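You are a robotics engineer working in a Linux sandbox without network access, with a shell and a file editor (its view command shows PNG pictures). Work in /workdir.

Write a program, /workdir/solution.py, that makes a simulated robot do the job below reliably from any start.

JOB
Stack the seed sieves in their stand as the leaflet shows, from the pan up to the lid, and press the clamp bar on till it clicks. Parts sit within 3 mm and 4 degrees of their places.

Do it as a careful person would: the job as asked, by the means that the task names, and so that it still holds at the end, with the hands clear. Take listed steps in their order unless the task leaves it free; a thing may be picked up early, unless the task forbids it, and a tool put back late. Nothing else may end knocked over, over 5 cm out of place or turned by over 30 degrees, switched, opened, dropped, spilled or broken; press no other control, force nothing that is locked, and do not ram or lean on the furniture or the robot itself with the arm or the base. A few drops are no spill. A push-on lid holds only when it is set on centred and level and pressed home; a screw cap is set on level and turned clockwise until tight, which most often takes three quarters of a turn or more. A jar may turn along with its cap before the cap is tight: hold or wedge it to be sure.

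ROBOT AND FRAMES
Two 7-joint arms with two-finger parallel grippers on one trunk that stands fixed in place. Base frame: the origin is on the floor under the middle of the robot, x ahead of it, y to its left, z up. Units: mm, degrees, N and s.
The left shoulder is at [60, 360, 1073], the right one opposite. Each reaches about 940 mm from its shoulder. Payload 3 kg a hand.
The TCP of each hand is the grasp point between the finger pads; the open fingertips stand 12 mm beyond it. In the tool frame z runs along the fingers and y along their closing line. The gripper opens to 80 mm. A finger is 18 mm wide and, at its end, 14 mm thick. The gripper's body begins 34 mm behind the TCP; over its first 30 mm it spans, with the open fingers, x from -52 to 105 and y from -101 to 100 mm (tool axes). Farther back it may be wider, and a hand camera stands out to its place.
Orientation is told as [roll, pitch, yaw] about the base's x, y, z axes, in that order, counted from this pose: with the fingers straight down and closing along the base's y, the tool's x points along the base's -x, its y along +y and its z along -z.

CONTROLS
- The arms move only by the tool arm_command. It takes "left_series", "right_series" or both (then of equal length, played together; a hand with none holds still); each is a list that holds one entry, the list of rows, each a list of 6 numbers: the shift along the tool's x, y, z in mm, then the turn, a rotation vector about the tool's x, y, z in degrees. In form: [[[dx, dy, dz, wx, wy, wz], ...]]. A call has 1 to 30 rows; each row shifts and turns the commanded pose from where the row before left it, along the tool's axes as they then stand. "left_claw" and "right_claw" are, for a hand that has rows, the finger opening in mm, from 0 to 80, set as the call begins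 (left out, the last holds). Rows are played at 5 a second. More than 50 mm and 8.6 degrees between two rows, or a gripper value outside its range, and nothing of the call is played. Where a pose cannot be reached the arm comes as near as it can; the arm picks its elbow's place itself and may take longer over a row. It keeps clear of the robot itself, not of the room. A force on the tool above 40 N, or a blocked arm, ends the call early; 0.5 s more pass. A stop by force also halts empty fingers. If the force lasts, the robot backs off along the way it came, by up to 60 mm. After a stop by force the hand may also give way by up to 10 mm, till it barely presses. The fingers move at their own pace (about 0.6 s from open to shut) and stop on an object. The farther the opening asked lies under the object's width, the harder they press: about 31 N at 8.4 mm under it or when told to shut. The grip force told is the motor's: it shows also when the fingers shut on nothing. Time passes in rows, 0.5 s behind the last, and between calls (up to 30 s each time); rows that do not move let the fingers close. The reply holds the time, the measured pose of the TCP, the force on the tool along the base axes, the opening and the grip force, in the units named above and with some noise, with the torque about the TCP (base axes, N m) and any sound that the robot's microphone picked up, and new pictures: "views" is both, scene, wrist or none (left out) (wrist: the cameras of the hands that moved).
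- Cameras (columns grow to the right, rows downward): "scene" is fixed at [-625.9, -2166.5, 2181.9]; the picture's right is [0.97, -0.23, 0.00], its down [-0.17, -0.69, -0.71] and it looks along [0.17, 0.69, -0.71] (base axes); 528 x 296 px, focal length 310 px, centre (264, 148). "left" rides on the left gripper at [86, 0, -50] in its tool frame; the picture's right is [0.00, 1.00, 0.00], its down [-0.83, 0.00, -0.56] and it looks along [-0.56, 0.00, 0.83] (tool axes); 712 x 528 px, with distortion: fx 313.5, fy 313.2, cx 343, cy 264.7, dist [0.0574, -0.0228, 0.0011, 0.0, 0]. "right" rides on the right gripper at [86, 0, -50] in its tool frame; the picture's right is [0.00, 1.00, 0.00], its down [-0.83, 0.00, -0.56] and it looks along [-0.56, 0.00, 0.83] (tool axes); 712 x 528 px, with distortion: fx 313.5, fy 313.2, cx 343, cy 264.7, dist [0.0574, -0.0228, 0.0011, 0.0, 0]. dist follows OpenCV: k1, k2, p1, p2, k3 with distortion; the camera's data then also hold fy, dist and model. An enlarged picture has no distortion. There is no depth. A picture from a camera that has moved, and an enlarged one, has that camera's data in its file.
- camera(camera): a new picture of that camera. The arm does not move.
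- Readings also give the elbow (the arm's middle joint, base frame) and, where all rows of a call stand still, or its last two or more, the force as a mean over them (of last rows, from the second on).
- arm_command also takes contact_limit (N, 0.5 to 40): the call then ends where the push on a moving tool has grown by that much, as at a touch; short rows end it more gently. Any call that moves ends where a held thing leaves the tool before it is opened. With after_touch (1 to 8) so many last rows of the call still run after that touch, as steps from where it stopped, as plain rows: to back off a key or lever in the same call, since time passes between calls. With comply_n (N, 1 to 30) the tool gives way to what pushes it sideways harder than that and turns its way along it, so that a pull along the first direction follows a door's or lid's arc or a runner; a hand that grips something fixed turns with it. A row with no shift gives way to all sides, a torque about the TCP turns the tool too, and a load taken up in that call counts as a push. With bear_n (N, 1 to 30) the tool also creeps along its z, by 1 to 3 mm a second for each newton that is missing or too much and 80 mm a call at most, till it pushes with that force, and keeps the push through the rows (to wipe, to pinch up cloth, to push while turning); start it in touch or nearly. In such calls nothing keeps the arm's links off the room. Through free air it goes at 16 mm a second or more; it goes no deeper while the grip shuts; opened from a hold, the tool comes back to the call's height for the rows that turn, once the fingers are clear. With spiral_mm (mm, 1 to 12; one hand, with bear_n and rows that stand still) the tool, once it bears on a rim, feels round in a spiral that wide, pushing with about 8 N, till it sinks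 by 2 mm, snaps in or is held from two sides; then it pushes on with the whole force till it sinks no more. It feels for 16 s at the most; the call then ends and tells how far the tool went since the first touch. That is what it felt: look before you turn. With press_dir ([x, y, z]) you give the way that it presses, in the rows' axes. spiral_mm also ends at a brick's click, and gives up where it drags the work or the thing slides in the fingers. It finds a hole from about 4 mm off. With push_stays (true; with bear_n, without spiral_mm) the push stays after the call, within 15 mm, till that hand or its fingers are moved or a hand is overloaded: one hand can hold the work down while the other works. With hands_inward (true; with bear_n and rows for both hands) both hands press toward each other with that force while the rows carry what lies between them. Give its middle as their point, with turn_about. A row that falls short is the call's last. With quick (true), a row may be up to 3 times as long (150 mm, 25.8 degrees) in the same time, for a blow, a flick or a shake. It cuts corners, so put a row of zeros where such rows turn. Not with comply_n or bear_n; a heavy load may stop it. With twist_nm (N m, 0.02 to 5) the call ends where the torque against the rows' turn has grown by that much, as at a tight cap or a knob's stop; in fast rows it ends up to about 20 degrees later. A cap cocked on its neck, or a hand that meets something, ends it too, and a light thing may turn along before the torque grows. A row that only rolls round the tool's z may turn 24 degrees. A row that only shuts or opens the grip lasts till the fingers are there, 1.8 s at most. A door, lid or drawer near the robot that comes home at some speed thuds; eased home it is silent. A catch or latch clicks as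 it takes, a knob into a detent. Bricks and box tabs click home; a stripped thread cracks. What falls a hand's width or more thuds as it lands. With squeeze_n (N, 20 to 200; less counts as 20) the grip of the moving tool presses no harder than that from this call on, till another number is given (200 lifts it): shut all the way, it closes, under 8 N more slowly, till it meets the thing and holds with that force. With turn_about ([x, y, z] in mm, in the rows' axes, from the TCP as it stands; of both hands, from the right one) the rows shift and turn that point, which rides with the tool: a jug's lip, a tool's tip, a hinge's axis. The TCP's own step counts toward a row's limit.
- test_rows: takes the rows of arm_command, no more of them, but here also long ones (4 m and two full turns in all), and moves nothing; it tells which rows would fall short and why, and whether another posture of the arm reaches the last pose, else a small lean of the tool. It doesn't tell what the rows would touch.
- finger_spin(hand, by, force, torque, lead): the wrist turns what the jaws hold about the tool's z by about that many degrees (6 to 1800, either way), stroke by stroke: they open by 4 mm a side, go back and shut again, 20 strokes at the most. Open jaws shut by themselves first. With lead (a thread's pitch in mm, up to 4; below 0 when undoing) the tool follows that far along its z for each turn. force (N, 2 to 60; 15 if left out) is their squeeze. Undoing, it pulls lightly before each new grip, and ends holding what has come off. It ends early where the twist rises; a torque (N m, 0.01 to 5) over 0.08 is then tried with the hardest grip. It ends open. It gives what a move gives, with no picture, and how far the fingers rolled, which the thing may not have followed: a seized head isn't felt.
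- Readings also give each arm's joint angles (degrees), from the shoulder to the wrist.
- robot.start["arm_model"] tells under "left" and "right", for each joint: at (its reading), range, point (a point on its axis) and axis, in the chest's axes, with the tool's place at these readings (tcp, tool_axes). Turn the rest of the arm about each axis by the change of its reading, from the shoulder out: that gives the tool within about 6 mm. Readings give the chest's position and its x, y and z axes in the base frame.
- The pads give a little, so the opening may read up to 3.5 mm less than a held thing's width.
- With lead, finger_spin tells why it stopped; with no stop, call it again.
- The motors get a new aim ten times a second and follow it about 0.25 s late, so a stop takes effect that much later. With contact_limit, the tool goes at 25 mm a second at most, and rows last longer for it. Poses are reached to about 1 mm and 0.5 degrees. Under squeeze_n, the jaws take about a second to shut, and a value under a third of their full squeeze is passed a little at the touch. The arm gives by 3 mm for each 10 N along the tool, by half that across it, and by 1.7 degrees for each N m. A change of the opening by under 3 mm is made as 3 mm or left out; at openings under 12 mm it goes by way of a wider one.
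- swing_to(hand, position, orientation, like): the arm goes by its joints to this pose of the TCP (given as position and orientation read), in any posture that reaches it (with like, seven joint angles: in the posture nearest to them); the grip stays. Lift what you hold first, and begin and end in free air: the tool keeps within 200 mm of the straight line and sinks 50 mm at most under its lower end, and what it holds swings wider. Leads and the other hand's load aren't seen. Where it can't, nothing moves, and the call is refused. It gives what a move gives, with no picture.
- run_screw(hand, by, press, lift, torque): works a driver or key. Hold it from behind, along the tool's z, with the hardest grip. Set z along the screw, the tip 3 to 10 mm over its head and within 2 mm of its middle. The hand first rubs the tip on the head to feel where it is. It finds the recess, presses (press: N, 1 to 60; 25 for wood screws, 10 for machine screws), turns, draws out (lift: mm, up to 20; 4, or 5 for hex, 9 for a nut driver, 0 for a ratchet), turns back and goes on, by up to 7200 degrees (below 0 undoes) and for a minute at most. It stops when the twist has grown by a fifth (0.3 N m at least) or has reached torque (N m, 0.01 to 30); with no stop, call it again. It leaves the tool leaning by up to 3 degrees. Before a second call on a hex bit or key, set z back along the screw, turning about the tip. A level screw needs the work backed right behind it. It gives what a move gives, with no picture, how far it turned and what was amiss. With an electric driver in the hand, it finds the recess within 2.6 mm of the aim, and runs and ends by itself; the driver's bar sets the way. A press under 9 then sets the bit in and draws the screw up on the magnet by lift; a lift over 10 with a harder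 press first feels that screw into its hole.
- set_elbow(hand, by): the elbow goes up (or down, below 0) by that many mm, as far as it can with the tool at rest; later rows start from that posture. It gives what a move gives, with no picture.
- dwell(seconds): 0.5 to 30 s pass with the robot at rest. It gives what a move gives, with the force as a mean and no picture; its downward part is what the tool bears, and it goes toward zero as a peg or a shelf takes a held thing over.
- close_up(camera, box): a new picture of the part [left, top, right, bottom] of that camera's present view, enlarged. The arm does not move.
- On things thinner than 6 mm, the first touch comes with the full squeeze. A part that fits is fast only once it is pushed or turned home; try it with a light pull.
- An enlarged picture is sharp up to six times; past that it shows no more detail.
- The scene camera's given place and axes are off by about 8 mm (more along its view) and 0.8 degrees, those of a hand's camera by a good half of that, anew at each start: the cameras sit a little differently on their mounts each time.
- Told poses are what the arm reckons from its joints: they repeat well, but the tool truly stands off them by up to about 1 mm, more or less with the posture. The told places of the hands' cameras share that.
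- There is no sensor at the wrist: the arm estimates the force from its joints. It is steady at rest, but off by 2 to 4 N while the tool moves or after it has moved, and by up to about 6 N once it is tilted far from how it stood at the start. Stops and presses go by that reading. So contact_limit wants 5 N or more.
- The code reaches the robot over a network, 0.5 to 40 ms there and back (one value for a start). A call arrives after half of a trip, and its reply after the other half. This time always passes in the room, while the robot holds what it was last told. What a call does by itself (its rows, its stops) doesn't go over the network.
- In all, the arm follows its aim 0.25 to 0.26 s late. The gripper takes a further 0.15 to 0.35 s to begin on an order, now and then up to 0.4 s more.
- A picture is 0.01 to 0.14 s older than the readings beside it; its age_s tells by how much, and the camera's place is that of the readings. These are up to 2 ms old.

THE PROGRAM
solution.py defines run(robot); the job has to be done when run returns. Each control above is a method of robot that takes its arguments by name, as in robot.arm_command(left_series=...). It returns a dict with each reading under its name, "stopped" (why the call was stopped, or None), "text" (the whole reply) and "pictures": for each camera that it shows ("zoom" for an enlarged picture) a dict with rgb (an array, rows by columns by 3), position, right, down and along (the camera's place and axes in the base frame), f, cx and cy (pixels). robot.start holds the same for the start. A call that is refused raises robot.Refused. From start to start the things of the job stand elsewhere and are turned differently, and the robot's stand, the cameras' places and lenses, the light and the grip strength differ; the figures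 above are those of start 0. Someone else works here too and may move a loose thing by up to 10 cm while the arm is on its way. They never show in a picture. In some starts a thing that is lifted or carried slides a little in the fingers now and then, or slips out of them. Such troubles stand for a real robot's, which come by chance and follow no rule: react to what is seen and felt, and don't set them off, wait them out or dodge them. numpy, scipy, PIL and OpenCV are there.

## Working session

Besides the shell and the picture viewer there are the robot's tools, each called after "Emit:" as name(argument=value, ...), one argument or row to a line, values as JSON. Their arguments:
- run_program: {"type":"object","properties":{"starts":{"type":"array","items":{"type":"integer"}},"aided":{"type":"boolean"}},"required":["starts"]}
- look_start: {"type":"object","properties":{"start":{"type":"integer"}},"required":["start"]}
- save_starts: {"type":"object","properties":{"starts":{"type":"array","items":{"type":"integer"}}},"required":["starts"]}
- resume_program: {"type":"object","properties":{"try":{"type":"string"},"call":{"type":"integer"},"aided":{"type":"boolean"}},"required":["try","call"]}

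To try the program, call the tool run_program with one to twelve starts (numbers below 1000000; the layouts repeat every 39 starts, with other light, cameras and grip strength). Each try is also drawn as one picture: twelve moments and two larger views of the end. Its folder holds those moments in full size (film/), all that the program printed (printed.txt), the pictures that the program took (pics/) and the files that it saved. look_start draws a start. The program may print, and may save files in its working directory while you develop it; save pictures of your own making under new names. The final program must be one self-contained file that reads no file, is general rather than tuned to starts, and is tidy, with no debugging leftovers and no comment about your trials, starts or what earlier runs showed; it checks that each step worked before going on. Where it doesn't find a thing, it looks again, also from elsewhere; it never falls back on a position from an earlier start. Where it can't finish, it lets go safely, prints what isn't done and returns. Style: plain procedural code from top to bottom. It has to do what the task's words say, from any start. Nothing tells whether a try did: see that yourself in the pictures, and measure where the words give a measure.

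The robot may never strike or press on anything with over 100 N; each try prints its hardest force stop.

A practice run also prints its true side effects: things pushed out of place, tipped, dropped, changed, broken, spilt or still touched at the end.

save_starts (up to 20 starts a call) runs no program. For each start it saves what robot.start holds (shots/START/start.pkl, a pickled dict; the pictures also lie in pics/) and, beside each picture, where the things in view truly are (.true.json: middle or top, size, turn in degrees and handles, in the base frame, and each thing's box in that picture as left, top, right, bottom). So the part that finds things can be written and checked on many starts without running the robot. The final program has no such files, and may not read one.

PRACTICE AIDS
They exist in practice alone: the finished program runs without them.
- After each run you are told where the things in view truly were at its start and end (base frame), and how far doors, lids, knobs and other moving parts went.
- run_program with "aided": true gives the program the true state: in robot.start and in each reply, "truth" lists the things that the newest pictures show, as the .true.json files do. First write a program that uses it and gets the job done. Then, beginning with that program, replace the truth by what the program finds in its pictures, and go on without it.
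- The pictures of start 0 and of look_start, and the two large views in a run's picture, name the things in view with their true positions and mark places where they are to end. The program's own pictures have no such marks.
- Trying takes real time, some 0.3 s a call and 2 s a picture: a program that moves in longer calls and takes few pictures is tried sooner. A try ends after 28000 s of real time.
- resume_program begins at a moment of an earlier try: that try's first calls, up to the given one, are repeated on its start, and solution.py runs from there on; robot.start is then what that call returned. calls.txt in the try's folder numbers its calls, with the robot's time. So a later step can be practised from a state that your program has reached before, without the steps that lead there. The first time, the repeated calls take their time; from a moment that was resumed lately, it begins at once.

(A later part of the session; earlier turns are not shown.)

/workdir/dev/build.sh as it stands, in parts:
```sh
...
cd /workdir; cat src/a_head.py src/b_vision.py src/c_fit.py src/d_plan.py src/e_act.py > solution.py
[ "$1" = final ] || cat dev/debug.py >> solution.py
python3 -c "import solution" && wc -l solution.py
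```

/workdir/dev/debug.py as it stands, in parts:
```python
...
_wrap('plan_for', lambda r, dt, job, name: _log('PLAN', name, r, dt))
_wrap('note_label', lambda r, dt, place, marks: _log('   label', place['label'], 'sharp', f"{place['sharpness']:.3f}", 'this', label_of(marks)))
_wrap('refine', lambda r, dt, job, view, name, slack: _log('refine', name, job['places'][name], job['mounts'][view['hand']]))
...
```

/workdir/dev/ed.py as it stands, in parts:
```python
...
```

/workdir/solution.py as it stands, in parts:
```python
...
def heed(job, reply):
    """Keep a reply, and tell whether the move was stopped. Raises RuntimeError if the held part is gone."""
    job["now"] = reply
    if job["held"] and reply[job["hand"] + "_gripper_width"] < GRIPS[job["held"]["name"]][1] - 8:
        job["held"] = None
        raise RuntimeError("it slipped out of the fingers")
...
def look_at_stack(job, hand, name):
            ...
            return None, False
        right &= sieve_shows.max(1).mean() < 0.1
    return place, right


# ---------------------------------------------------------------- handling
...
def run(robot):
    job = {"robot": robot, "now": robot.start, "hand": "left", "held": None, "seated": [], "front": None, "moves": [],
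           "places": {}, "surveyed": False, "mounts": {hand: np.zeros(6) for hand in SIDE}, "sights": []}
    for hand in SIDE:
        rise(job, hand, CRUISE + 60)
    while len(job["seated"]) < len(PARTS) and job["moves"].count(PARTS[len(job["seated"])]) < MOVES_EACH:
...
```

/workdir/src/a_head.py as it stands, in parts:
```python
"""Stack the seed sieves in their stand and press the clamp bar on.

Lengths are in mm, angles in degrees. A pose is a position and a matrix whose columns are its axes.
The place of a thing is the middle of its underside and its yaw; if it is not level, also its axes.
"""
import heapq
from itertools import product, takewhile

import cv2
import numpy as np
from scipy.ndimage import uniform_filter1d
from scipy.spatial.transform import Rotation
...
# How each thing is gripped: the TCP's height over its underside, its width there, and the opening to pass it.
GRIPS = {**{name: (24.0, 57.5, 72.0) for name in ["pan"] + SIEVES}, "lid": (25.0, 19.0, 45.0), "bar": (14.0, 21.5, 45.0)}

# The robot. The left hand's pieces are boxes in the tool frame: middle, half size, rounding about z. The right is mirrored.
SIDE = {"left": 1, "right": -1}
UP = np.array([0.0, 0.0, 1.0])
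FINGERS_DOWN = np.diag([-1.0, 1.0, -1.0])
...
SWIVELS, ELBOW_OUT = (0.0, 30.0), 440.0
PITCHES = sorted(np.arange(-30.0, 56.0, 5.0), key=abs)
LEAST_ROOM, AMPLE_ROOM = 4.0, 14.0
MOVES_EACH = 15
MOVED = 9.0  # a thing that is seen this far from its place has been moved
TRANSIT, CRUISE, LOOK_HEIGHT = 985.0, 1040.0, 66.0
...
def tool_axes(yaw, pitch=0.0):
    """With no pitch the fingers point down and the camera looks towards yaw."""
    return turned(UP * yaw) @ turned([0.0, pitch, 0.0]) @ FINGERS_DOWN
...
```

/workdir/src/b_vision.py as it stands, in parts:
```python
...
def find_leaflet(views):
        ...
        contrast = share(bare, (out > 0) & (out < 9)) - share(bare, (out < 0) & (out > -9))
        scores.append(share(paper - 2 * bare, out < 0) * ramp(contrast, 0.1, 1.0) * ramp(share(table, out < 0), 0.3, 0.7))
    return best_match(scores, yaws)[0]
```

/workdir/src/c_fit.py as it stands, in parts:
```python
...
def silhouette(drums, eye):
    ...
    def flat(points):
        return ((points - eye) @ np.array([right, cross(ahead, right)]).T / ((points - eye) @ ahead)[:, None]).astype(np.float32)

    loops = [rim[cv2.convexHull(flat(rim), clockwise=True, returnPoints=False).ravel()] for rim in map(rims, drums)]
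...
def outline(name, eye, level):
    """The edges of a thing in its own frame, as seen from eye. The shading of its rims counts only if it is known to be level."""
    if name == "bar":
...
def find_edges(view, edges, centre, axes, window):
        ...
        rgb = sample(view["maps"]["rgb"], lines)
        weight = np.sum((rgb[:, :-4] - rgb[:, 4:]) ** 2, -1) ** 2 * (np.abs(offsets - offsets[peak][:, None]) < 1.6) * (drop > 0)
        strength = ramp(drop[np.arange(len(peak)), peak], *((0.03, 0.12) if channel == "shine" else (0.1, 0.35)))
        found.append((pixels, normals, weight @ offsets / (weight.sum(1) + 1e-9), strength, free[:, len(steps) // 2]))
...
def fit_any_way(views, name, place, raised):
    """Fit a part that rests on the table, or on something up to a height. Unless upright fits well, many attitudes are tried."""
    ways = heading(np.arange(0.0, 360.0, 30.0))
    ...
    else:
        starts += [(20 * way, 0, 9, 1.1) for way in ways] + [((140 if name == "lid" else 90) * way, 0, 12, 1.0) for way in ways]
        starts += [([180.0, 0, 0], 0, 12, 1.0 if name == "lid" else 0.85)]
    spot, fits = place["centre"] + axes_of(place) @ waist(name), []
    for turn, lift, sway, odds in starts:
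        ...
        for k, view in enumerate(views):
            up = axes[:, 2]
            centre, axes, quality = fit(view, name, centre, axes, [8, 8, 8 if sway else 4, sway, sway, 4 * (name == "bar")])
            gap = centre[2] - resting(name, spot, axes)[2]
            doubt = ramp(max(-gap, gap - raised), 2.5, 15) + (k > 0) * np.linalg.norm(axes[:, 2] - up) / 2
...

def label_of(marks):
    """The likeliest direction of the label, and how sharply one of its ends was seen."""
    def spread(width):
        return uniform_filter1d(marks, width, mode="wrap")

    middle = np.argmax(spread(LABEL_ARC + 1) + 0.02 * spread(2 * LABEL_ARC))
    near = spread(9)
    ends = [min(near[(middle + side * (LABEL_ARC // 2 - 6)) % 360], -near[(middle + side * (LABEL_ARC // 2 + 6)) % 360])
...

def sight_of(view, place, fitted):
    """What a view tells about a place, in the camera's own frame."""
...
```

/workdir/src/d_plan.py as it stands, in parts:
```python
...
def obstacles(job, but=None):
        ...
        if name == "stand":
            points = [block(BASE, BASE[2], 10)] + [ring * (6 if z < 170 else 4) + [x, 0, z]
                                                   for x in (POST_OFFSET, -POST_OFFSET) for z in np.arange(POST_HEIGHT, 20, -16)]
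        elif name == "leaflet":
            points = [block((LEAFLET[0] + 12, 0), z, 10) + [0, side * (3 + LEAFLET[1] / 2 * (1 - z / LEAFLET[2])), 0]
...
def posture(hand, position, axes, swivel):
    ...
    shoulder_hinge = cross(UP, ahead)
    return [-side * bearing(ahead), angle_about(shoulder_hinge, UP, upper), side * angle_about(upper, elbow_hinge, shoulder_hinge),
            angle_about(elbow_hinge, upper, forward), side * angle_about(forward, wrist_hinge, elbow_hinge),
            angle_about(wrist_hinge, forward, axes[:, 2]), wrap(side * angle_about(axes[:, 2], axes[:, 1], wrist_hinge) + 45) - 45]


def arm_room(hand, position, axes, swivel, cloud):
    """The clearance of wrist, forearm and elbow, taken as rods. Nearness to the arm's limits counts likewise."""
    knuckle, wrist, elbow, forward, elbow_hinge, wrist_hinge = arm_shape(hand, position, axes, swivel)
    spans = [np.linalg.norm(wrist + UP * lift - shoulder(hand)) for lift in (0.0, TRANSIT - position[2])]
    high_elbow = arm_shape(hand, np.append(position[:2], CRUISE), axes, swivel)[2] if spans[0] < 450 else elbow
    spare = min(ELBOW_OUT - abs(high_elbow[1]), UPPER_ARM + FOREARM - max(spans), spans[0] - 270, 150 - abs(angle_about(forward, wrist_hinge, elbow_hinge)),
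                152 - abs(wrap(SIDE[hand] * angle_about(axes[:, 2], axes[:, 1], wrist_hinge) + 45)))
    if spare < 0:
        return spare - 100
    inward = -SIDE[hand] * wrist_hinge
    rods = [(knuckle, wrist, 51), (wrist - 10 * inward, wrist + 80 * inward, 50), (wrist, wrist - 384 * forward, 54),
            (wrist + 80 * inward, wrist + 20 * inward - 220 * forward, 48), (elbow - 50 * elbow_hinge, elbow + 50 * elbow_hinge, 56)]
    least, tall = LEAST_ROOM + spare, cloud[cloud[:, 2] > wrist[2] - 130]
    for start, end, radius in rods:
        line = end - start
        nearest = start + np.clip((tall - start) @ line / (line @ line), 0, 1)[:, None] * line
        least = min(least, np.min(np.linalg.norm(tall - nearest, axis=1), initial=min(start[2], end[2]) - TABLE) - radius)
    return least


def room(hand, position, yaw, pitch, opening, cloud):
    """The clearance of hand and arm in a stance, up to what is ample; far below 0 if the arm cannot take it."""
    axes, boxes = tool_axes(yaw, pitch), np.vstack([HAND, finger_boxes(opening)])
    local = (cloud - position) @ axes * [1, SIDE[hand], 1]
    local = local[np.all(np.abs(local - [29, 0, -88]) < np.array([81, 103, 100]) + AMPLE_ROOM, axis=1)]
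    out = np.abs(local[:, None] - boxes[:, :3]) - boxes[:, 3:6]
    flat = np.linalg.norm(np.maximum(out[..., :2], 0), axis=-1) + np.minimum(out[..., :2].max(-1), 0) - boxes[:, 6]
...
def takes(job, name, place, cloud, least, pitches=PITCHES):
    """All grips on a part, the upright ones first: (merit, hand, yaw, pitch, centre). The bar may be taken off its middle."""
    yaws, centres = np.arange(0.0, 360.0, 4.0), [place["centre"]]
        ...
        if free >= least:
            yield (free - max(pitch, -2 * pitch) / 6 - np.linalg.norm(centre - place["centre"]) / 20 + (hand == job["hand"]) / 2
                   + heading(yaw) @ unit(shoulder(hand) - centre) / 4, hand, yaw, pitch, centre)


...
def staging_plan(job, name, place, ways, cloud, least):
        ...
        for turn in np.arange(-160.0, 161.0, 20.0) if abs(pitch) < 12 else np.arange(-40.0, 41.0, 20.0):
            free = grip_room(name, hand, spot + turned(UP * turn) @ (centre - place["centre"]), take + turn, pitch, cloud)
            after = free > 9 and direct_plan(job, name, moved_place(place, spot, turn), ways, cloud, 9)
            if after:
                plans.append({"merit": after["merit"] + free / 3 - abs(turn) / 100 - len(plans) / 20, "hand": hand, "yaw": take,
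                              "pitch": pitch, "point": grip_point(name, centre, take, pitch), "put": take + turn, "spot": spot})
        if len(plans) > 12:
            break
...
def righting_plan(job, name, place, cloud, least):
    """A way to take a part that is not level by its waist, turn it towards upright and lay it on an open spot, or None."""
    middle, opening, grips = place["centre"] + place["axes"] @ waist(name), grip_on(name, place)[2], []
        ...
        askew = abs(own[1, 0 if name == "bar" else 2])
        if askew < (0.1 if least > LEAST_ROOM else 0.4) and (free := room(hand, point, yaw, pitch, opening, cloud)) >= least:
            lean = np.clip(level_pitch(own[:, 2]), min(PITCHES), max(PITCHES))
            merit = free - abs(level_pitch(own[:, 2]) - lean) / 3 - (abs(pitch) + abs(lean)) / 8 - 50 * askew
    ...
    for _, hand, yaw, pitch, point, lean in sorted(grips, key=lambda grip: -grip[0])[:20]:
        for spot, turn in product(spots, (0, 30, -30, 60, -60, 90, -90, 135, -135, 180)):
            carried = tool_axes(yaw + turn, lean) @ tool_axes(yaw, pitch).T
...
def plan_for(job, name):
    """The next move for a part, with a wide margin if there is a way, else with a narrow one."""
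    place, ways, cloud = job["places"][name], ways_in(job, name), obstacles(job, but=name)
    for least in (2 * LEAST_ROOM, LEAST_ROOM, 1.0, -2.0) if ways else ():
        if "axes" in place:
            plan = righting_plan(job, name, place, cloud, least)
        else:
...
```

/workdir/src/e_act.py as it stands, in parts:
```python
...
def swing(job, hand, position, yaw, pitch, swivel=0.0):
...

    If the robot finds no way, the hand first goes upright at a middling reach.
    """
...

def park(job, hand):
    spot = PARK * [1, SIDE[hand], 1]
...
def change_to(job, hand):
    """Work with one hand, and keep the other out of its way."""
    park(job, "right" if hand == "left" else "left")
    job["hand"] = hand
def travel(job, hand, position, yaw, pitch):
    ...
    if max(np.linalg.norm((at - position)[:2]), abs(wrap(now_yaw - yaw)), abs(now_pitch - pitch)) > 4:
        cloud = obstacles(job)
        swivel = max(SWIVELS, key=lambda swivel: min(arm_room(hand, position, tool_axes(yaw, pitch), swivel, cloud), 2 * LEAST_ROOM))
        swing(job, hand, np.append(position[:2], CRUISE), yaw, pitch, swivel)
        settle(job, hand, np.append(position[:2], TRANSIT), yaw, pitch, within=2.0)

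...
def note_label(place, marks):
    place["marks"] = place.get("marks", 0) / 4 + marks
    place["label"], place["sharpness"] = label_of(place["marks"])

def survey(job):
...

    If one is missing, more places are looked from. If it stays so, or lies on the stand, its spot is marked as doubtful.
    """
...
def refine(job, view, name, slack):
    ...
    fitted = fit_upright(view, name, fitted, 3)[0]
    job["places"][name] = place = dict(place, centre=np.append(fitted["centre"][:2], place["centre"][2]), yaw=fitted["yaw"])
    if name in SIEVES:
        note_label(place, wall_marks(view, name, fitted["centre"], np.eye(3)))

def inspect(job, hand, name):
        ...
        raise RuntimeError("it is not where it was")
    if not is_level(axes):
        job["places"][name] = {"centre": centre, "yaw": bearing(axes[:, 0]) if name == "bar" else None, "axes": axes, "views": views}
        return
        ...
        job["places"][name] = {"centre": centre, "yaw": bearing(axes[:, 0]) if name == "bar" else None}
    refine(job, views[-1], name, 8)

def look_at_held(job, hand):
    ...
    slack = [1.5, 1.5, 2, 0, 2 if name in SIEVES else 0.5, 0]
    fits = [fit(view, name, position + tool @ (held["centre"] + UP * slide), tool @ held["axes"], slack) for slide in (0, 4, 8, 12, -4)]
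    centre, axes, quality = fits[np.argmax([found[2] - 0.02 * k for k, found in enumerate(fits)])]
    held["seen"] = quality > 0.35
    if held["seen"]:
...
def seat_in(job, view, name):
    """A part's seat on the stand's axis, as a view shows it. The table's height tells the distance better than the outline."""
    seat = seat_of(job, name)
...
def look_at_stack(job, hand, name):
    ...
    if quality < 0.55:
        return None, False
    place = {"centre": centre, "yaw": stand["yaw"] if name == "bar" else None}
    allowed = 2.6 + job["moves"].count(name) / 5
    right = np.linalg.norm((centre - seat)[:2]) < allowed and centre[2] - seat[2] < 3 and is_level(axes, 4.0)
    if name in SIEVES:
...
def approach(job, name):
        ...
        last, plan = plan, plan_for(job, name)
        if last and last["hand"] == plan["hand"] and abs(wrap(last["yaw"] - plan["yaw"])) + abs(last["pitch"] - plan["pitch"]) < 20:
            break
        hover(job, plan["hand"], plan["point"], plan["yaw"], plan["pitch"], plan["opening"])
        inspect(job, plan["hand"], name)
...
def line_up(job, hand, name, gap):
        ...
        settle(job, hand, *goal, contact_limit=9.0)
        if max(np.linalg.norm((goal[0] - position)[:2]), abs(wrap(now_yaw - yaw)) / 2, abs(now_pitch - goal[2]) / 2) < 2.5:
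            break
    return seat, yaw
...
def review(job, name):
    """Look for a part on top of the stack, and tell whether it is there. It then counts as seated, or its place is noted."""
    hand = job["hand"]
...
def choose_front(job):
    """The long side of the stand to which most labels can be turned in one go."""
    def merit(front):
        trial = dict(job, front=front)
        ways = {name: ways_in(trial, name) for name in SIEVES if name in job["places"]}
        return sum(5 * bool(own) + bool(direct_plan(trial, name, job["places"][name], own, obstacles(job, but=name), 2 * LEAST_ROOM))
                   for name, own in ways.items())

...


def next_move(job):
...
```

```bash
cd /workdir && PYTHONPATH=dev python3 - <<'EOF'
from ed import *
# ---- head
between(A,'"""Stack the seed','import heapq','''"""Stack the seed sieves in their stand and press the clamp bar on.

The hand cameras survey the table. Then each part in turn is looked at closely, gripped, lined up over the stack,
lowered till it touches, and looked at again. A part that is awkwardly placed is first moved to an open spot, and
one that has fallen over is set upright. After any trouble the table is surveyed anew.

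Lengths are in mm, angles in degrees. A pose is a position and a matrix whose columns are its axes.
The stance of a hand is its position, yaw and pitch.
The place of a thing is the middle of its underside and its yaw; if it is not level, also its axes.
"""
''')
sub(A,'''GRIPS = {**{name: (24.0, 57.5, 72.0) for name in ["pan"] + SIEVES}, "lid": (25.0, 19.0, 45.0), "bar": (14.0, 21.5, 45.0)}
''','''GRIPS = {name: (24.0, 57.5, 72.0) for name in ["pan"] + SIEVES}
GRIPS.update(lid=(25.0, 19.0, 45.0), bar=(14.0, 21.5, 45.0))
''')
sub(A,'''# The robot. The left hand's pieces are boxes in the tool frame: middle, half size, rounding about z. The right is mirrored.
''','''# The robot. The left hand is made of boxes in the tool frame (middle, half size, rounding); the right is mirrored.
''')
sub(A,'''PITCHES = sorted(np.arange(-30.0, 56.0, 5.0), key=abs)
LEAST_ROOM, AMPLE_ROOM = 4.0, 14.0
MOVES_EACH = 15
MOVED = 9.0''','''
# How the robot goes about the job.
PITCHES = sorted(np.arange(-30.0, 56.0, 5.0), key=abs)
LEAST_ROOM, AMPLE_ROOM = 4.0, 14.0
MOVES_EACH = 15  # moves spent on one part before giving up
MOVED = 9.0''')
sub(A,'''    """With no pitch the fingers point down and the camera looks towards yaw."""''','''    """With no pitch the fingers point down and the camera looks towards yaw. Pitch lifts the camera."""''')
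# ---- vision
sub(B,'''        scores.append(share(paper - 2 * bare, out < 0) * ramp(contrast, 0.1, 1.0) * ramp(share(table, out < 0), 0.3, 0.7))
''','''        on_table = ramp(share(table, out < 0), 0.3, 0.7)
        scores.append(share(paper - 2 * bare, out < 0) * ramp(contrast, 0.1, 1.0) * on_table)
''')
# ---- fit
sub(C,'''        return ((points - eye) @ np.array([right, cross(ahead, right)]).T / ((points - eye) @ ahead)[:, None]).astype(np.float32)
''','''        local = (points - eye) @ np.array([right, cross(ahead, right), ahead]).T
        return (local[:, :2] / local[:, 2:]).astype(np.float32)
''')
sub(C,'''"""The edges of a thing in its own frame, as seen from eye. The shading of its rims counts only if it is known to be level."""''',
      '''"""The edges of a thing in its own frame, as seen from eye. The shading of its rims counts only if it is level."""''')
sub(C,'''        weight = np.sum((rgb[:, :-4] - rgb[:, 4:]) ** 2, -1) ** 2 * (np.abs(offsets - offsets[peak][:, None]) < 1.6) * (drop > 0)
''','''        at_peak = (np.abs(offsets - offsets[peak][:, None]) < 1.6) & (drop > 0)
        weight = np.sum((rgb[:, :-4] - rgb[:, 4:]) ** 2, -1) ** 2 * at_peak
''')
sub(C,'''"""Fit a part that rests on the table, or on something up to a height. Unless upright fits well, many attitudes are tried."""''',
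      '''"""Fit a part that rests on the table, or on something up to a height. Gives its pose and how well it fits.

    Unless it fits well upright, it is tried leaning, on its side and upside down.
    """''')
sub(C,'''        starts += [(20 * way, 0, 9, 1.1) for way in ways] + [((140 if name == "lid" else 90) * way, 0, 12, 1.0) for way in ways]
''','''        starts += [(20 * way, 0, 9, 1.1) for way in ways]
        starts += [((140 if name == "lid" else 90) * way, 0, 12, 1.0) for way in ways]
''')
sub(C,'''            up = axes[:, 2]
            centre, axes, quality = fit(view, name, centre, axes, [8, 8, 8 if sway else 4, sway, sway, 4 * (name == "bar")])
''','''            up, slack = axes[:, 2], [8, 8, 8 if sway else 4, sway, sway, 4 * (name == "bar")]
            centre, axes, quality = fit(view, name, centre, axes, slack)
''')
between(C,'def label_of','def sight_of','''def label_of(marks):
    """The likeliest direction of the label."""
    within, around = [uniform_filter1d(marks, width, mode="wrap") for width in (LABEL_ARC + 1, 2 * LABEL_ARC)]
    return float(np.argmax(within + 0.02 * around))


''')
# ---- plan
sub(D,'''            points = [block(BASE, BASE[2], 10)] + [ring * (6 if z < 170 else 4) + [x, 0, z]
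                                                   for x in (POST_OFFSET, -POST_OFFSET) for z in np.arange(POST_HEIGHT, 20, -16)]
''','''            points = [ring * (6 if z < 170 else 4) + [x, 0, z]
                      for x in (POST_OFFSET, -POST_OFFSET) for z in np.arange(POST_HEIGHT, 20, -16)]
            points.append(block(BASE, BASE[2], 10))
''')
between(D,'''    return [-side * bearing(ahead)''','''def room(''','''    return [-side * bearing(ahead), angle_about(shoulder_hinge, UP, upper),
            side * angle_about(upper, elbow_hinge, shoulder_hinge), angle_about(elbow_hinge, upper, forward),
            side * angle_about(forward, wrist_hinge, elbow_hinge), angle_about(wrist_hinge, forward, axes[:, 2]),
            wrap(side * angle_about(axes[:, 2], axes[:, 1], wrist_hinge) + 45) - 45]


def arm_room(hand, position, axes, swivel, cloud):
    """The clearance of wrist, forearm and elbow, taken as rods. Nearness to the arm's limits counts likewise."""
    knuckle, wrist, elbow, forward, elbow_hinge, wrist_hinge = arm_shape(hand, position, axes, swivel)
    spans = [np.linalg.norm(wrist + UP * lift - shoulder(hand)) for lift in (0.0, TRANSIT - position[2])]
    high_elbow = arm_shape(hand, np.append(position[:2], CRUISE), axes, swivel)[2] if spans[0] < 450 else elbow
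    spare = min(ELBOW_OUT - abs(high_elbow[1]), UPPER_ARM + FOREARM - max(spans), spans[0] - 270,
                np.linalg.norm((knuckle - shoulder(OTHER[hand]))[:2]) - 260,
                150 - abs(angle_about(forward, wrist_hinge, elbow_hinge)),
                152 - abs(wrap(SIDE[hand] * angle_about(axes[:, 2], axes[:, 1], wrist_hinge) + 45)))
    if spare < 0:
        return spare - 100
    inward = -SIDE[hand] * wrist_hinge
    rods = [(knuckle, wrist, 51), (wrist - 10 * inward, wrist + 80 * inward, 50), (wrist, wrist - 384 * forward, 54),
            (wrist + 80 * inward, wrist + 20 * inward - 220 * forward, 48),
            (elbow - 50 * elbow_hinge, elbow + 50 * elbow_hinge, 56)]
    least, tall = LEAST_ROOM + spare, cloud[cloud[:, 2] > wrist[2] - 130]
    for start, end, radius in rods:
        line = end - start
        nearest = start + np.clip((tall - start) @ line / (line @ line), 0, 1)[:, None] * line
        gap = np.min(np.linalg.norm(tall - nearest, axis=1), initial=min(start[2], end[2]) - TABLE)
        least = min(least, gap - radius)
    return least


''')
sub(A,'''SIDE = {"left": 1, "right": -1}
''','''SIDE, OTHER = {"left": 1, "right": -1}, {"left": "right", "right": "left"}
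''')
sub(E,'''park(job, "right" if hand == "left" else "left")''','''park(job, OTHER[hand])''')
sub(D,'''"""All grips on a part, the upright ones first: (merit, hand, yaw, pitch, centre). The bar may be taken off its middle."""''',
      '''"""All grips on a part, upright ones first: (merit, hand, yaw, pitch, centre). The bar may be taken off-centre."""''')
sub(D,'''            yield (free - max(pitch, -2 * pitch) / 6 - np.linalg.norm(centre - place["centre"]) / 20 + (hand == job["hand"]) / 2
                   + heading(yaw) @ unit(shoulder(hand) - centre) / 4, hand, yaw, pitch, centre)
''','''            awkward = max(pitch, -2 * pitch) / 6 + np.linalg.norm(centre - place["centre"]) / 20
            handy = (hand == job["hand"]) / 2 + heading(yaw) @ unit(shoulder(hand) - centre) / 4
            yield free - awkward + handy, hand, yaw, pitch, centre
''')
sub(D,'''            free = grip_room(name, hand, spot + turned(UP * turn) @ (centre - place["centre"]), take + turn, pitch, cloud)
''','''            gripped = spot + turned(UP * turn) @ (centre - place["centre"])
            free = grip_room(name, hand, gripped, take + turn, pitch, cloud)
''')
sub(D,'''                plans.append({"merit": after["merit"] + free / 3 - abs(turn) / 100 - len(plans) / 20, "hand": hand, "yaw": take,
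                              "pitch": pitch, "point": grip_point(name, centre, take, pitch), "put": take + turn, "spot": spot})
''','''                merit = after["merit"] + free / 3 - abs(turn) / 100 - len(plans) / 20
                plans.append({"merit": merit, "hand": hand, "yaw": take, "pitch": pitch,
                              "point": grip_point(name, centre, take, pitch), "put": take + turn, "spot": spot})
''')
sub(D,'''"""A way to take a part that is not level by its waist, turn it towards upright and lay it on an open spot, or None."""''',
      '''"""A way to take a tilted part by its waist, turn it towards upright and lay it on an open spot, or None."""''')
sub(D,'''        if askew < (0.1 if least > LEAST_ROOM else 0.4) and (free := room(hand, point, yaw, pitch, opening, cloud)) >= least:
''','''        if askew > (0.1 if least > LEAST_ROOM else 0.4):
            continue
        free = room(hand, point, yaw, pitch, opening, cloud)
        if free >= least:
''')
between(D,'''        for spot, turn in product(spots, (0, 30''','''    return None


def push_point''','''        for turn, spot in product((0, 30, -30, 60, -60, 90, -90), spots):
            put = bearing(shoulder(hand) - spot) + turn
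            carried = tool_axes(put, lean) @ tool_axes(yaw, pitch).T
            rest = resting(name, spot, carried @ place["axes"]) + carried @ (point - place["centre"])
            if room(hand, rest + UP * 2, put, lean, opening, cloud) > 2 * LEAST_ROOM and rest[2] > TABLE + 14:
                return {"hand": hand, "yaw": yaw, "pitch": pitch, "point": point, "rest": (rest, put, lean)}
''')
sub(D,'''    """The next move for a part, with a wide margin if there is a way, else with a narrow one."""''',
'''    """The next move for a part, with a wide margin if there is a way, else with a narrow one.

    A plan tells the hand and its stance at the part, and then where a push ends ("end"), where a tilted part is
    laid down ("rest"), or the hand's yaw ("put") at an open spot ("spot") or else at the seat.
    """''')
# ---- act
between(E,'''    If the robot finds no way, the hand first goes''','''def park(''','''    If the robot finds no way, the hand first goes upright at a middling reach, and then along a straight line.
    """
    rise(job, hand, CRUISE)
    axes = tool_axes(yaw, pitch)
    out = (position - WRIST_BACK * axes[:, 2] - shoulder(hand)) * [1, 1, 0]
    position = position - out + unit(out) * min(np.linalg.norm(out), 740.0)
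    easy = np.append((shoulder(hand) + unit(out) * 560)[:2], position[2])
    order = {"hand": hand, "position": position.tolist(), "orientation": [0.0, float(pitch), float(wrap(yaw))],
             "like": np.array(posture(hand, position, axes, swivel)).tolist()}
    for detour in ([(easy, *stance(job, hand)[1:]), (easy, yaw, 0.0)], [(position, yaw, pitch)], []):
        try:
            reply = job["robot"].swing_to(**order)
        except job["robot"].Refused:
            reply = None
        if heed(job, reply) if reply else any(move(job, hand, *goal) for goal in detour):
            raise RuntimeError("something is in the arm's way")
        if reply:
            return


''')
sub(E,'''        cloud = obstacles(job)
        swivel = max(SWIVELS, key=lambda swivel: min(arm_room(hand, position, tool_axes(yaw, pitch), swivel, cloud), 2 * LEAST_ROOM))
        swing(job, hand, np.append(position[:2], CRUISE), yaw, pitch, swivel)
''','''        rooms = [arm_room(hand, position, tool_axes(yaw, pitch), swivel, obstacles(job)) for swivel in SWIVELS]
        swivel = SWIVELS[np.argmax(np.minimum(rooms, 2 * LEAST_ROOM))]
        swing(job, hand, np.append(position[:2], CRUISE), yaw, pitch, swivel)
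''')
sub(E,'''    place["label"], place["sharpness"] = label_of(place["marks"])''','''    place["label"] = label_of(place["marks"])''')
sub(E,'''    If one is missing, more places are looked from. If it stays so, or lies on the stand, its spot is marked as doubtful.''',
      '''    If one is missing, more places are looked from. If it stays so, or lies on the stand, its place is doubtful.''')
sub(E,'''    job["places"][name] = place = dict(place, centre=np.append(fitted["centre"][:2], place["centre"][2]), yaw=fitted["yaw"])
''','''    place = dict(place, centre=np.append(fitted["centre"][:2], place["centre"][2]), yaw=fitted["yaw"])
    job["places"][name] = place
''')
between(E,'''    if not is_level(axes):
        job["places"][name] = {"centre": centre, "yaw": bearing''','''    refine(job, views[-1], name, 8)''','''    found = {"centre": centre, "yaw": bearing(axes[:, 0]) if name == "bar" else None}
    if not is_level(axes):
        job["places"][name] = dict(found, axes=axes, views=views)
        return
    if centre[2] < TABLE + 7:
        centre[2] = TABLE
    if "axes" in place or np.linalg.norm(centre - place["centre"]) > MOVED:
        job["places"][name] = found
''')
sub(E,'''    fits = [fit(view, name, position + tool @ (held["centre"] + UP * slide), tool @ held["axes"], slack) for slide in (0, 4, 8, 12, -4)]
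''','''    fits = [fit(view, name, position + tool @ (held["centre"] + UP * slide), tool @ held["axes"], slack)
            for slide in (0, 4, 8, 12, -4)]
''')
sub(E,'''"""A part's seat on the stand's axis, as a view shows it. The table's height tells the distance better than the outline."""''',
      '''"""A part's seat on the stand's axis, as a view shows it. The distance is taken mainly from the table's height."""''')
sub(E,'''        if last and last["hand"] == plan["hand"] and abs(wrap(last["yaw"] - plan["yaw"])) + abs(last["pitch"] - plan["pitch"]) < 20:
            break
''','''        same_hand = last and last["hand"] == plan["hand"]
        if same_hand and abs(wrap(last["yaw"] - plan["yaw"])) + abs(last["pitch"] - plan["pitch"]) < 20:
            break
''')
sub(E,'''        if max(np.linalg.norm((goal[0] - position)[:2]), abs(wrap(now_yaw - yaw)) / 2, abs(now_pitch - goal[2]) / 2) < 2.5:
''','''        turn = max(abs(wrap(now_yaw - yaw)), abs(now_pitch - goal[2]))
        if np.linalg.norm((goal[0] - position)[:2]) < 2.5 and turn < 5:
''')
sub(E,'''"""Look for a part on top of the stack, and tell whether it is there. It then counts as seated, or its place is noted."""''',
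      '''"""Tell whether a part lies on top of the stack. If so, it counts as seated, or else its place is noted."""''')
between(E,'''    def merit(front):''','''    return max((90.0, -90.0)''','''    def merit(front):
        trial, total = dict(job, front=front), 0
        for name in set(SIEVES) & set(job["places"]):
            ways, cloud = ways_in(trial, name), obstacles(job, but=name)
            total += 5 * bool(ways) + bool(direct_plan(trial, name, job["places"][name], ways, cloud, 2 * LEAST_ROOM))
        return total

''')
sub(E,'''"""Do the next thing that the part in turn needs, unless a later one has to be moved out of the stack's way first."""''',
      '''"""Do the next thing that the part in turn needs, unless a later one has to be moved clear of the stack first."""''')
sub('dev/debug.py','''place['label'], 'sharp', f"{place['sharpness']:.3f}", 'this',''','''place['label'], 'this',''')
EOF
awk 'length>120{print FILENAME":"FNR": "$0}' src/*.py; dev/build.sh; sed -n '/^def clamp/,/^def carry_out/p' src/e_act.py; grep -h "contact_limit=32" -A3 runs/025*/log.txt | sed 's/ elbow.*//' | cut -c1-250 | grep 32.00
```

```text
1419 solution.py
def clamp(job, hand):
    """Lower the bar on to the pins and press it until it clicks."""
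    for shift in (0.0, 1.0, -1.0):
        seat, yaw = line_up(job, hand, "bar", 21)
        if touch_down(job, hand, *level_stance(job["held"], seat + heading(yaw) * shift + UP * 4, yaw)) < 8:
            position, yaw, pitch = stance(job, hand)
            move(job, hand, position - UP * 22, yaw, pitch, step=0.8, contact_limit=32.0)
            if "snap" in str(job["now"].get("heard")):
                job["seated"].append("bar")
                return
    raise RuntimeError("it does not click")


def carry_out(job, name, plan):
 673.7       #292 r 28 {contact_limit=32.00} -> [749.5 -90.8 921.5] [-0.3 0.0 79.5] F [1.5 3.8 0.5] w 21.30 stopped in row 27 (right hand): the force on the tool changed by as much as was asked; the snap
 598.4       #259 r 28 {contact_limit=32.00} -> [524.3 -6.9 920.7] [0.1 -0.2 0.3] F [-1.3 0.9 2.5] w 21.40 stopped in row 22 (right hand): the force on the tool changed by as much as was asked; the snap
 517.2       #241 l 28 {contact_limit=32.00} -> [581.2 -49.4 920.4] [0.4 0.0 -89.9] F [-5.6 5.7 27.7] w 21.60  snap
 627.0       #290 r 28 {contact_limit=32.00} -> [306.0 -7.4 922.5] [-0.3 -0.2 92.9] F [-0.4 3.5 -1.2] w 21.30 stopped in row 18 (right hand): the force on the tool changed by as much as was asked; the snap
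 651.9       #288 r 28 {contact_limit=32.00} -> [505.1 19.3 919.7] [0.3 -0.3 -5.1] F [1.4 -0.1 0.2] w 21.50 stopped in row 24 (right hand): the force on the tool changed by as much as was asked; the snap
 466.3       #222 r 28 {contact_limit=32.00} -> [556.7 -124.8 919.7] [0.0 0.0 168.9] F [-0.3 0.0 -1.3] w 21.40 stopped in row 24 (right hand): the force on the tool changed by as much as was asked; the snap
 592.6       #249 l 28 {contact_limit=32.00} -> [621.7 10.4 918.9] [0.1 0.5 -175.2] F [0.2 -0.1 2.3] w 21.40 stopped in row 26 (left hand): the force on the tool changed by as much as was asked; the  snap
1109.1       #368 r 28 {contact_limit=32.00} -> [488.6 -91.1 919.3] [0.1 -0.1 1.8] F [4.1 5.3 -1.9] w 21.50 stopped in row 23 (right hand): the force on the tool changed by as much as was asked; the snap
 470.0       #223 l 28 {contact_limit=32.00} -> [570.6 -18.0 919.6] [-0.1 -0.3 -0.1] F [-0.2 -1.2 0.9] w 21.50 stopped in row 26 (left hand): the force on the tool changed by as much as was asked; the  snap
 482.7       #238 l 28 {contact_limit=32.00} -> [574.7 28.8 921.4] [0.3 0.2 172.1] F [-1.8 2.4 1.0] w 21.40 stopped in row 27 (left hand): the force on the tool changed by as much as was asked; the  snap
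 650.4       #287 r 28 {contact_limit=32.00} -> [530.7 -32.3 920.3] [-0.4 0.4 166.5] F [-1.9 -1.9 3.7] w 21.40 stopped in row 22 (right hand): the force on the tool changed by as much as was asked; the snap
 558.3       #238 r 28 {contact_limit=32.00} -> [572.1 -68.7 920.0] [-0.1 -0.2 87.5] F [-3.3 0.5 2.0] w 21.40 stopped in row 23 (right hand): the force on the tool changed by as much as was asked; the snap
```

```bash
cd /workdir && grep -h "contact_limit=32" -B2 runs/025*/log.txt runs/018*/log.txt | grep -v '^--' | sed 's/ elbow.*//; s/stopped in row \([0-9]*\).*; the/ROW\1/' | cut -c1-150 | paste - - - | awk '{$1=$1};1' | cut -c1-260 | head -24; awk '$1>520 && $1<545' runs/025_start159/log.txt | sed 's/ elbow.*//' | cut -c1-200 | head -20
```

```text
670.1 #291 r 15 {contact_limit=6.00} -> [749.4 -91.3 922.9] [-0.1 0.3 79.5] F [1.6 2.3 -1.6] w 21.30 ROW15 673.7 touch_down left -2.26 673.7 #292 r 28 {contact_limit=32.00} -> [749.5 -90.8 921.5] [-0.3 0.0 79.5] F [1.5 3.8 0.5] w 21.30 ROW27 snap
594.8 #258 r 14 {contact_limit=6.00} -> [524.9 -6.6 922.0] [0.0 0.0 0.3] F [-0.8 0.2 2.8] w 21.40 ROW14 598.4 touch_down left -2.44 598.4 #259 r 28 {contact_limit=32.00} -> [524.3 -6.9 920.7] [0.1 -0.2 0.3] F [-1.3 0.9 2.5] w 21.40 ROW22 snap
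514.2 #240 l 14 {contact_limit=6.00} -> [580.6 -49.0 924.9] [-0.1 0.4 -90.0] F [-0.2 -0.1 -0.8] w 21.60 ROW12 517.2 touch_down left 0.23 517.2 #241 l 28 {contact_limit=32.00} -> [581.2 -49.4 920.4] [0.4 0.0 -89.9] F [-5.6 5.7 27.7] w 21.60 snap
623.7 #289 r 14 {contact_limit=6.00} -> [306.3 -7.6 923.7] [0.0 -0.1 92.9] F [-0.2 3.2 0.8] w 21.30 627.0 touch_down left -2.74 627.0 #290 r 28 {contact_limit=32.00} -> [306.0 -7.4 922.5] [-0.3 -0.2 92.9] F [-0.4 3.5 -1.2] w 21.30 ROW18 snap
648.4 #287 r 15 {contact_limit=6.00} -> [504.7 19.6 922.7] [-0.2 0.1 -5.1] F [1.6 -0.3 2.9] w 21.50 651.9 touch_down left -2.34 651.9 #288 r 28 {contact_limit=32.00} -> [505.1 19.3 919.7] [0.3 -0.3 -5.1] F [1.4 -0.1 0.2] w 21.50 ROW24 snap
463.0 #221 r 14 {contact_limit=6.00} -> [556.0 -124.9 922.1] [0.0 -0.3 168.9] F [1.9 -0.4 3.0] w 21.40 466.3 touch_down left -2.31 466.3 #222 r 28 {contact_limit=32.00} -> [556.7 -124.8 919.7] [0.0 0.0 168.9] F [-0.3 0.0 -1.3] w 21.40 ROW24 snap
588.7 #248 l 15 {contact_limit=6.00} -> [621.3 10.3 922.8] [0.2 -0.1 -175.3] F [-0.5 -0.2 2.2] w 21.40 ROW15 592.6 touch_down left -2.08 592.6 #249 l 28 {contact_limit=32.00} -> [621.7 10.4 918.9] [0.1 0.5 -175.2] F [0.2 -0.1 2.3] w 21.40 ROW26 snap
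1107.0 #367 r 8 {contact_limit=6.00} -> [488.2 -91.7 922.6] [0.0 0.3 1.8] F [2.8 5.5 -0.1] w 21.50 1109.1 touch_down left -2.20 1109.1 #368 r 28 {contact_limit=32.00} -> [488.6 -91.1 919.3] [0.1 -0.1 1.8] F [4.1 5.3 -1.9] w 21.50 ROW23 snap
466.5 #222 l 15 {contact_limit=6.00} -> [569.9 -18.5 922.7] [-0.1 -0.1 -0.2] F [-0.5 0.1 3.8] w 21.50 470.0 touch_down left -2.44 470.0 #223 l 28 {contact_limit=32.00} -> [570.6 -18.0 919.6] [-0.1 -0.3 -0.1] F [-0.2 -1.2 0.9] w 21.50 ROW26 snap
480.8 #237 l 10 {contact_limit=6.00} -> [575.3 28.2 927.4] [0.2 0.1 172.1] F [0.6 1.1 -1.5] w 21.40 ROW7 c 482.7 touch_down left 2.31 482.7 #238 l 28 {contact_limit=32.00} -> [574.7 28.8 921.4] [0.3 0.2 172.1] F [-1.8 2.4 1.0] w 21.40 ROW27 snap
646.7 #286 r 15 {contact_limit=6.00} -> [531.0 -32.0 922.4] [-0.1 0.1 166.4] F [0.3 0.5 2.5] w 21.40 ROW15 650.4 touch_down left -1.80 650.4 #287 r 28 {contact_limit=32.00} -> [530.7 -32.3 920.3] [-0.4 0.4 166.5] F [-1.9 -1.9 3.7] w 21.40 ROW22 snap
554.6 #237 r 14 {contact_limit=6.00} -> [572.5 -69.3 922.1] [-0.2 -0.1 87.7] F [-0.6 1.0 -0.2] w 21.40 ROW14 558.3 touch_down left -2.19 558.3 #238 r 28 {contact_limit=32.00} -> [572.1 -68.7 920.0] [-0.1 -0.2 87.5] F [-3.3 0.5 2.0] w 21.40 ROW23 snap
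528.5 #249 r 15 {contact_limit=6.00} -> [797.5 -87.0 922.6] [0.0 0.1 167.6] F [1.6 0.0 3.3] w 21.40 532.1 touch_down left -2.73 532.1 #250 r 28 {contact_limit=32.00} -> [797.9 -87.1 919.3] [-0.1 0.5 167.7] F [-0.6 0.8 1.6] w 21.40 ROW27 snap
744.2 #323 r 14 {contact_limit=6.00} -> [525.1 -7.8 922.8] [0.1 -0.3 0.5] F [-0.4 1.2 3.0] w 21.40 747.6 touch_down left -2.57 747.6 #324 r 28 {contact_limit=32.00} -> [524.7 -7.2 921.7] [0.2 -0.5 0.5] F [-0.3 0.8 1.2] w 21.40 ROW21 snap
577.3 #277 l 14 {contact_limit=6.00} -> [581.1 -48.9 923.5] [0.1 -0.1 -89.7] F [4.2 2.7 2.9] w 21.60 580.6 touch_down left -2.47 580.6 #278 l 28 {contact_limit=32.00} -> [581.1 -49.1 920.1] [0.1 -0.3 -89.7] F [2.9 1.2 2.0] w 21.60 stopped in row 24 (left hand)
569.6 #269 l 15 {contact_limit=6.00} -> [610.9 -64.7 921.7] [0.2 -0.2 175.5] F [-1.6 -0.9 1.6] w 21.20 573.2 touch_down left -2.48 573.2 #270 l 28 {contact_limit=32.00} -> [610.6 -64.7 920.4] [0.1 0.1 175.5] F [-0.9 -0.1 0.1] w 21.20 ROW24 snap
768.9 #335 r 10 {contact_limit=6.00} -> [506.4 19.6 923.7] [-0.1 0.0 175.0] F [0.0 0.1 0.1] w 21.50 ROW10 771.6 touch_down left -2.45 771.6 #336 r 28 {contact_limit=32.00} -> [506.4 19.3 922.3] [-0.2 0.1 175.0] F [-3.8 -2.5 0.6] w 21.50 ROW21 snap
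525.0 #249 l 10 {contact_limit=6.00} -> [607.3 43.6 930.5] [-0.4 -0.2 174.1] F [2.5 -0.6 0.2] w 21.40 ROW7 c 527.0 touch_down left 3.98 527.0 #250 l 28 {contact_limit=32.00} -> [607.3 44.6 923.0] [0.1 0.3 174.2] F [-6.5 8.6 25.6] w 21.40 snap
518.2 #239 l 14 {contact_limit=6.00} -> [440.8 77.0 922.8] [0.0 -0.1 -78.2] F [1.0 -0.2 2.5] w 21.50 521.5 touch_down left -2.38 521.5 #240 l 28 {contact_limit=32.00} -> [440.6 77.5 921.5] [0.2 -0.1 -78.2] F [1.9 0.6 -0.6] w 21.50 ROW19 snap
593.9 #263 l 6 {contact_limit=6.00} -> [587.9 -58.8 927.2] [-0.2 0.1 -173.6] F [2.8 0.9 -0.8] w 21.60 ROW4 c 595.3 touch_down left 2.33 595.3 #264 l 28 {contact_limit=32.00} -> [588.6 -58.3 921.3] [0.5 0.6 -173.6] F [-7.8 8.9 28.7] w 21.60 snap
856.8 #323 r 10 {contact_limit=6.00} -> [488.1 -90.9 922.1] [0.0 -0.1 -178.1] F [1.0 0.3 -1.0] w 21.50 ROW10 859.7 touch_down left -2.21 859.7 #324 r 28 {contact_limit=32.00} -> [488.5 -91.3 920.4] [-0.1 0.1 -178.0] F [0.3 0.3 -0.5] w 21.50 ROW20 snap
568.5 #263 l 15 {contact_limit=6.00} -> [572.7 -69.3 923.8] [0.1 -0.1 -92.4] F [1.0 2.0 3.4] w 21.40 572.0 touch_down left -2.68 572.0 #264 l 28 {contact_limit=32.00} -> [572.1 -69.4 922.8] [0.2 -0.4 -92.5] F [-3.6 1.3 3.1] w 21.40 ROW22 snap
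 520.1       #237 r 4  -> [630.5 0.0 985.5] [0.1 0.0 178.9] F [0.3 0.0 -1.5] w 44.90  
 521.5       #238 r 4 {contact_limit=9.00} -> [630.0 1.2 819.3] [0.1 0.0 178.9] F [0.7 0.6 -0.8] w 44.90  
 528.6       #239 picture right
 528.6 ANY bar [629.3 -1.1 739.8] up [0.0 0.0 10.0] merit 1.03 raised 0.00 1 err[0.3 -0.1 -0.2] true yaw -1.0 tilt 0
 528.6    fit bar [629.3 -1.1 739.8] moved [-0.7 -1.1 -0.2] yaw -0.92 tilt [0.0 0.0] q 0.90 err[0.3 -0.1 -0.2] true yaw -1.0 tilt 0
 528.6    fit bar [629.4 -1.1 739.8] moved [0.0 0.0 0.0] yaw -0.92 tilt [0.0 0.0] q 0.90 err[0.4 -0.1 -0.2] true yaw -1.0 tilt 0
 528.6 refine bar {centre=[629.4 -1.1 740.0] yaw=-0.92} [-2.8 2.5 4.8 -0.9 0.1 0.1]
 528.6 PLAN bar {merit=17.32 hand=right yaw=179.08 pitch=0.00 point=[629.4 -1.1 754.0] put=92.44 opening=45.00} 0.02
 528.6       #240 r 1 {contact_limit=9.00} -> [629.7 -1.1 779.7] [-0.5 0.1 179.4] F [-0.3 0.4 -1.7] w 44.90  
 531.1       #241 r 1 {contact_limit=9.00} -> [628.7 -1.4 753.9] [0.2 -0.1 178.9] F [1.3 -0.4 -1.8] w 44.90  
 532.6       #242 picture right
 532.6    fit bar [629.6 -1.3 740.2] moved [0.2 -0.2 0.2] yaw -0.93 tilt [0.0 -0.0] q 0.81 err[0.6 -0.3 0.2] true yaw -1.0 tilt 0
 532.6    fit bar [629.6 -1.3 740.2] moved [0.0 0.0 -0.0] yaw -0.93 tilt [0.0 -0.0] q 0.81 err[0.6 -0.3 0.2] true yaw -1.0 tilt 0
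 532.6 refine bar {centre=[629.6 -1.3 740.0] yaw=-0.93} [-2.8 2.5 4.9 -0.9 0.1 0.1]
 532.6       #243 r 1 {right_claw=0.00} -> [628.6 -1.6 753.9] [0.2 -0.1 178.9] F [1.2 0.0 -2.0] w 21.30  
 534.0       #244 r 12  -> [628.5 -1.2 832.6] [0.2 -0.1 178.9] F [1.3 -0.3 -2.3] w 0.00 stopped in row 4 (right hand): the held thing left the tool; the commanded pose is now the 
 535.2 !! rise it slipped out of the fingers
 535.2 !! next_move it slipped out of the fingers
 535.2       #245 r 9  -> [628.2 -1.1 1039.5] [0.2 -0.1 178.9] F [1.0 0.0 -2.0] w 0.00  
 537.5       #246 swing r -> [419.9 -100.1 1130.0] [0.0 22.1 10.1] J (32 -7 0 116 8 92 21) w 0.00  
```

```bash
cd /workdir && grep -ho "snap\|thud\|click\|clunk\|crack" runs/02[5-7]*/log.txt | sort | uniq -c; grep -h snap runs/0[12]*/log.txt | grep -v "contact_limit=32" | cut -c1-250 | head; PYTHONPATH=dev python3 - <<'EOF'
from ed import *
sub(E,'''    job["now"] = reply
''','''    job["now"] = reply
    job["clicked"] |= "snap" in str(reply.get("heard"))
''')
sub(E,'''            if "snap" in str(job["now"].get("heard")):
                job["seated"].append("bar")
                return
''','''        if job["clicked"]:
            job["seated"].append("bar")
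            return
''')
sub(E,'''        right &= sieve_shows.max(1).mean() < 0.1
''','''        right &= sieve_shows.max(1).mean() < 0.1
    elif name == "bar":
        right = job["clicked"]
''')
sub(E,'''    job = {"robot": robot, "now": robot.start, "hand": "left", "held": None, "seated": [], "front": None, "moves": [],
           "places": {}, "surveyed": False, "mounts": {hand: np.zeros(6) for hand in SIDE}, "sights": []}
''','''    job = {"robot": robot, "now": robot.start, "hand": "left", "held": None,
           "seated": [], "clicked": False, "front": None, "moves": [],
           "places": {}, "surveyed": False, "mounts": {hand: np.zeros(6) for hand in SIDE}, "sights": []}
''')
EOF
cat > dev/hook_drop.py <<'EOF'

_line_up = line_up
def line_up(job, hand, name, gap):
    rng = job.setdefault('rng', np.random.default_rng(int(abs(job['mounts']['left'][0]) * 1e4)))
    done = job.setdefault('dropped', set())
    if name not in done:
        done.add(name)
        if rng.random() < {'bar': 1.0, 'lid': 0.7}.get(name, 0.2):
            position, yaw, pitch = stance(job, hand)
            low = level_stance(job['held'], seat_of(job, name) + UP * (gap + 8), yaw)[0]
            f = rng.random()
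            if f > 0.15: feel_to(job, hand, position + f * (low - position), yaw, pitch)
            _log('!! next_move DROP', name, 'from', stance(job, hand)[0][2] - low[2] + gap + 8)
            job['held'] = None
            set_jaws(job, hand, GRIPS[name][1] + 8)
            raise RuntimeError('dropped on purpose')
    return _line_up(job, hand, name, gap)
EOF
dev/build.sh && cat dev/hook_drop.py >> solution.py
```

```text
     18 snap
      6 thud
 569.5       #287 r 8 {bear_n=30.00 press_dir=(0.00 0.00 1.00)} -> [476.8 -10.8 921.5] [0.0 -0.2 4.9] F [-7.9 -7.6 27.6] w 21.40  snap
 655.6       #317 r 8 {bear_n=30.00 press_dir=(-0.01 0.00 1.00)} -> [797.6 -87.9 921.0] [-0.4 1.0 167.6] F [-4.9 -3.7 29.1] w 21.60  snap elbow (362 -290 1176)
 559.5       #281 r 8 {bear_n=30.00 press_dir=(0.00 0.01 1.00)} -> [524.8 -6.8 921.1] [-0.2 -0.3 0.1] F [-11.5 -5.9 28.1] w 21.60  snap elbow (208 -270 1350)
 712.8       #366 l 8 {bear_n=30.00 press_dir=(0.00 0.00 1.00)} -> [581.3 -48.2 920.4] [0.5 -0.5 -90.2] F [-4.9 3.8 27.4] w 21.40  snap elbow (180 148 1290)
 420.9       #216 l 8 {bear_n=30.00 press_dir=(-0.00 0.00 1.00)} -> [610.4 -64.8 920.6] [0.2 0.7 175.7] F [-8.6 7.7 28.0] w 21.60  snap elbow (276 235 1284)
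 540.6       #259 r 8 {bear_n=30.00 press_dir=(-0.01 -0.00 1.00)} -> [505.2 19.4 921.0] [0.0 -0.2 -5.0] F [-11.1 -8.7 27.7] w 21.30  snap elbow (201 -257 1349)
 662.1       #315 l 8 {bear_n=30.00 press_dir=(0.00 -0.00 1.00)} -> [440.6 76.9 921.6] [0.3 -0.2 -78.1] F [-8.0 6.0 27.9] w 21.60  snap elbow (130 303 1387)
 541.8       #261 r 8 {bear_n=30.00 press_dir=(0.01 0.00 1.00)} -> [587.2 -59.6 921.8] [0.0 -0.6 5.9] F [-10.6 -7.7 27.8] w 21.50  snap elbow (233 -284 1340)
 535.3       #259 r 8 {bear_n=30.00 press_dir=(-0.01 -0.00 1.00)} -> [555.5 -124.7 920.1] [-0.1 0.6 169.2] F [-11.9 -0.1 28.1] w 21.50  snap elbow (202 -315 1364)
 549.5       #274 l 8 {bear_n=30.00 press_dir=(-0.01 -0.00 1.00)} -> [620.7 10.4 920.4] [0.4 0.8 -175.5] F [-10.0 7.5 28.7] w 21.60  snap elbow (270 274 1308)
1423 solution.py
```

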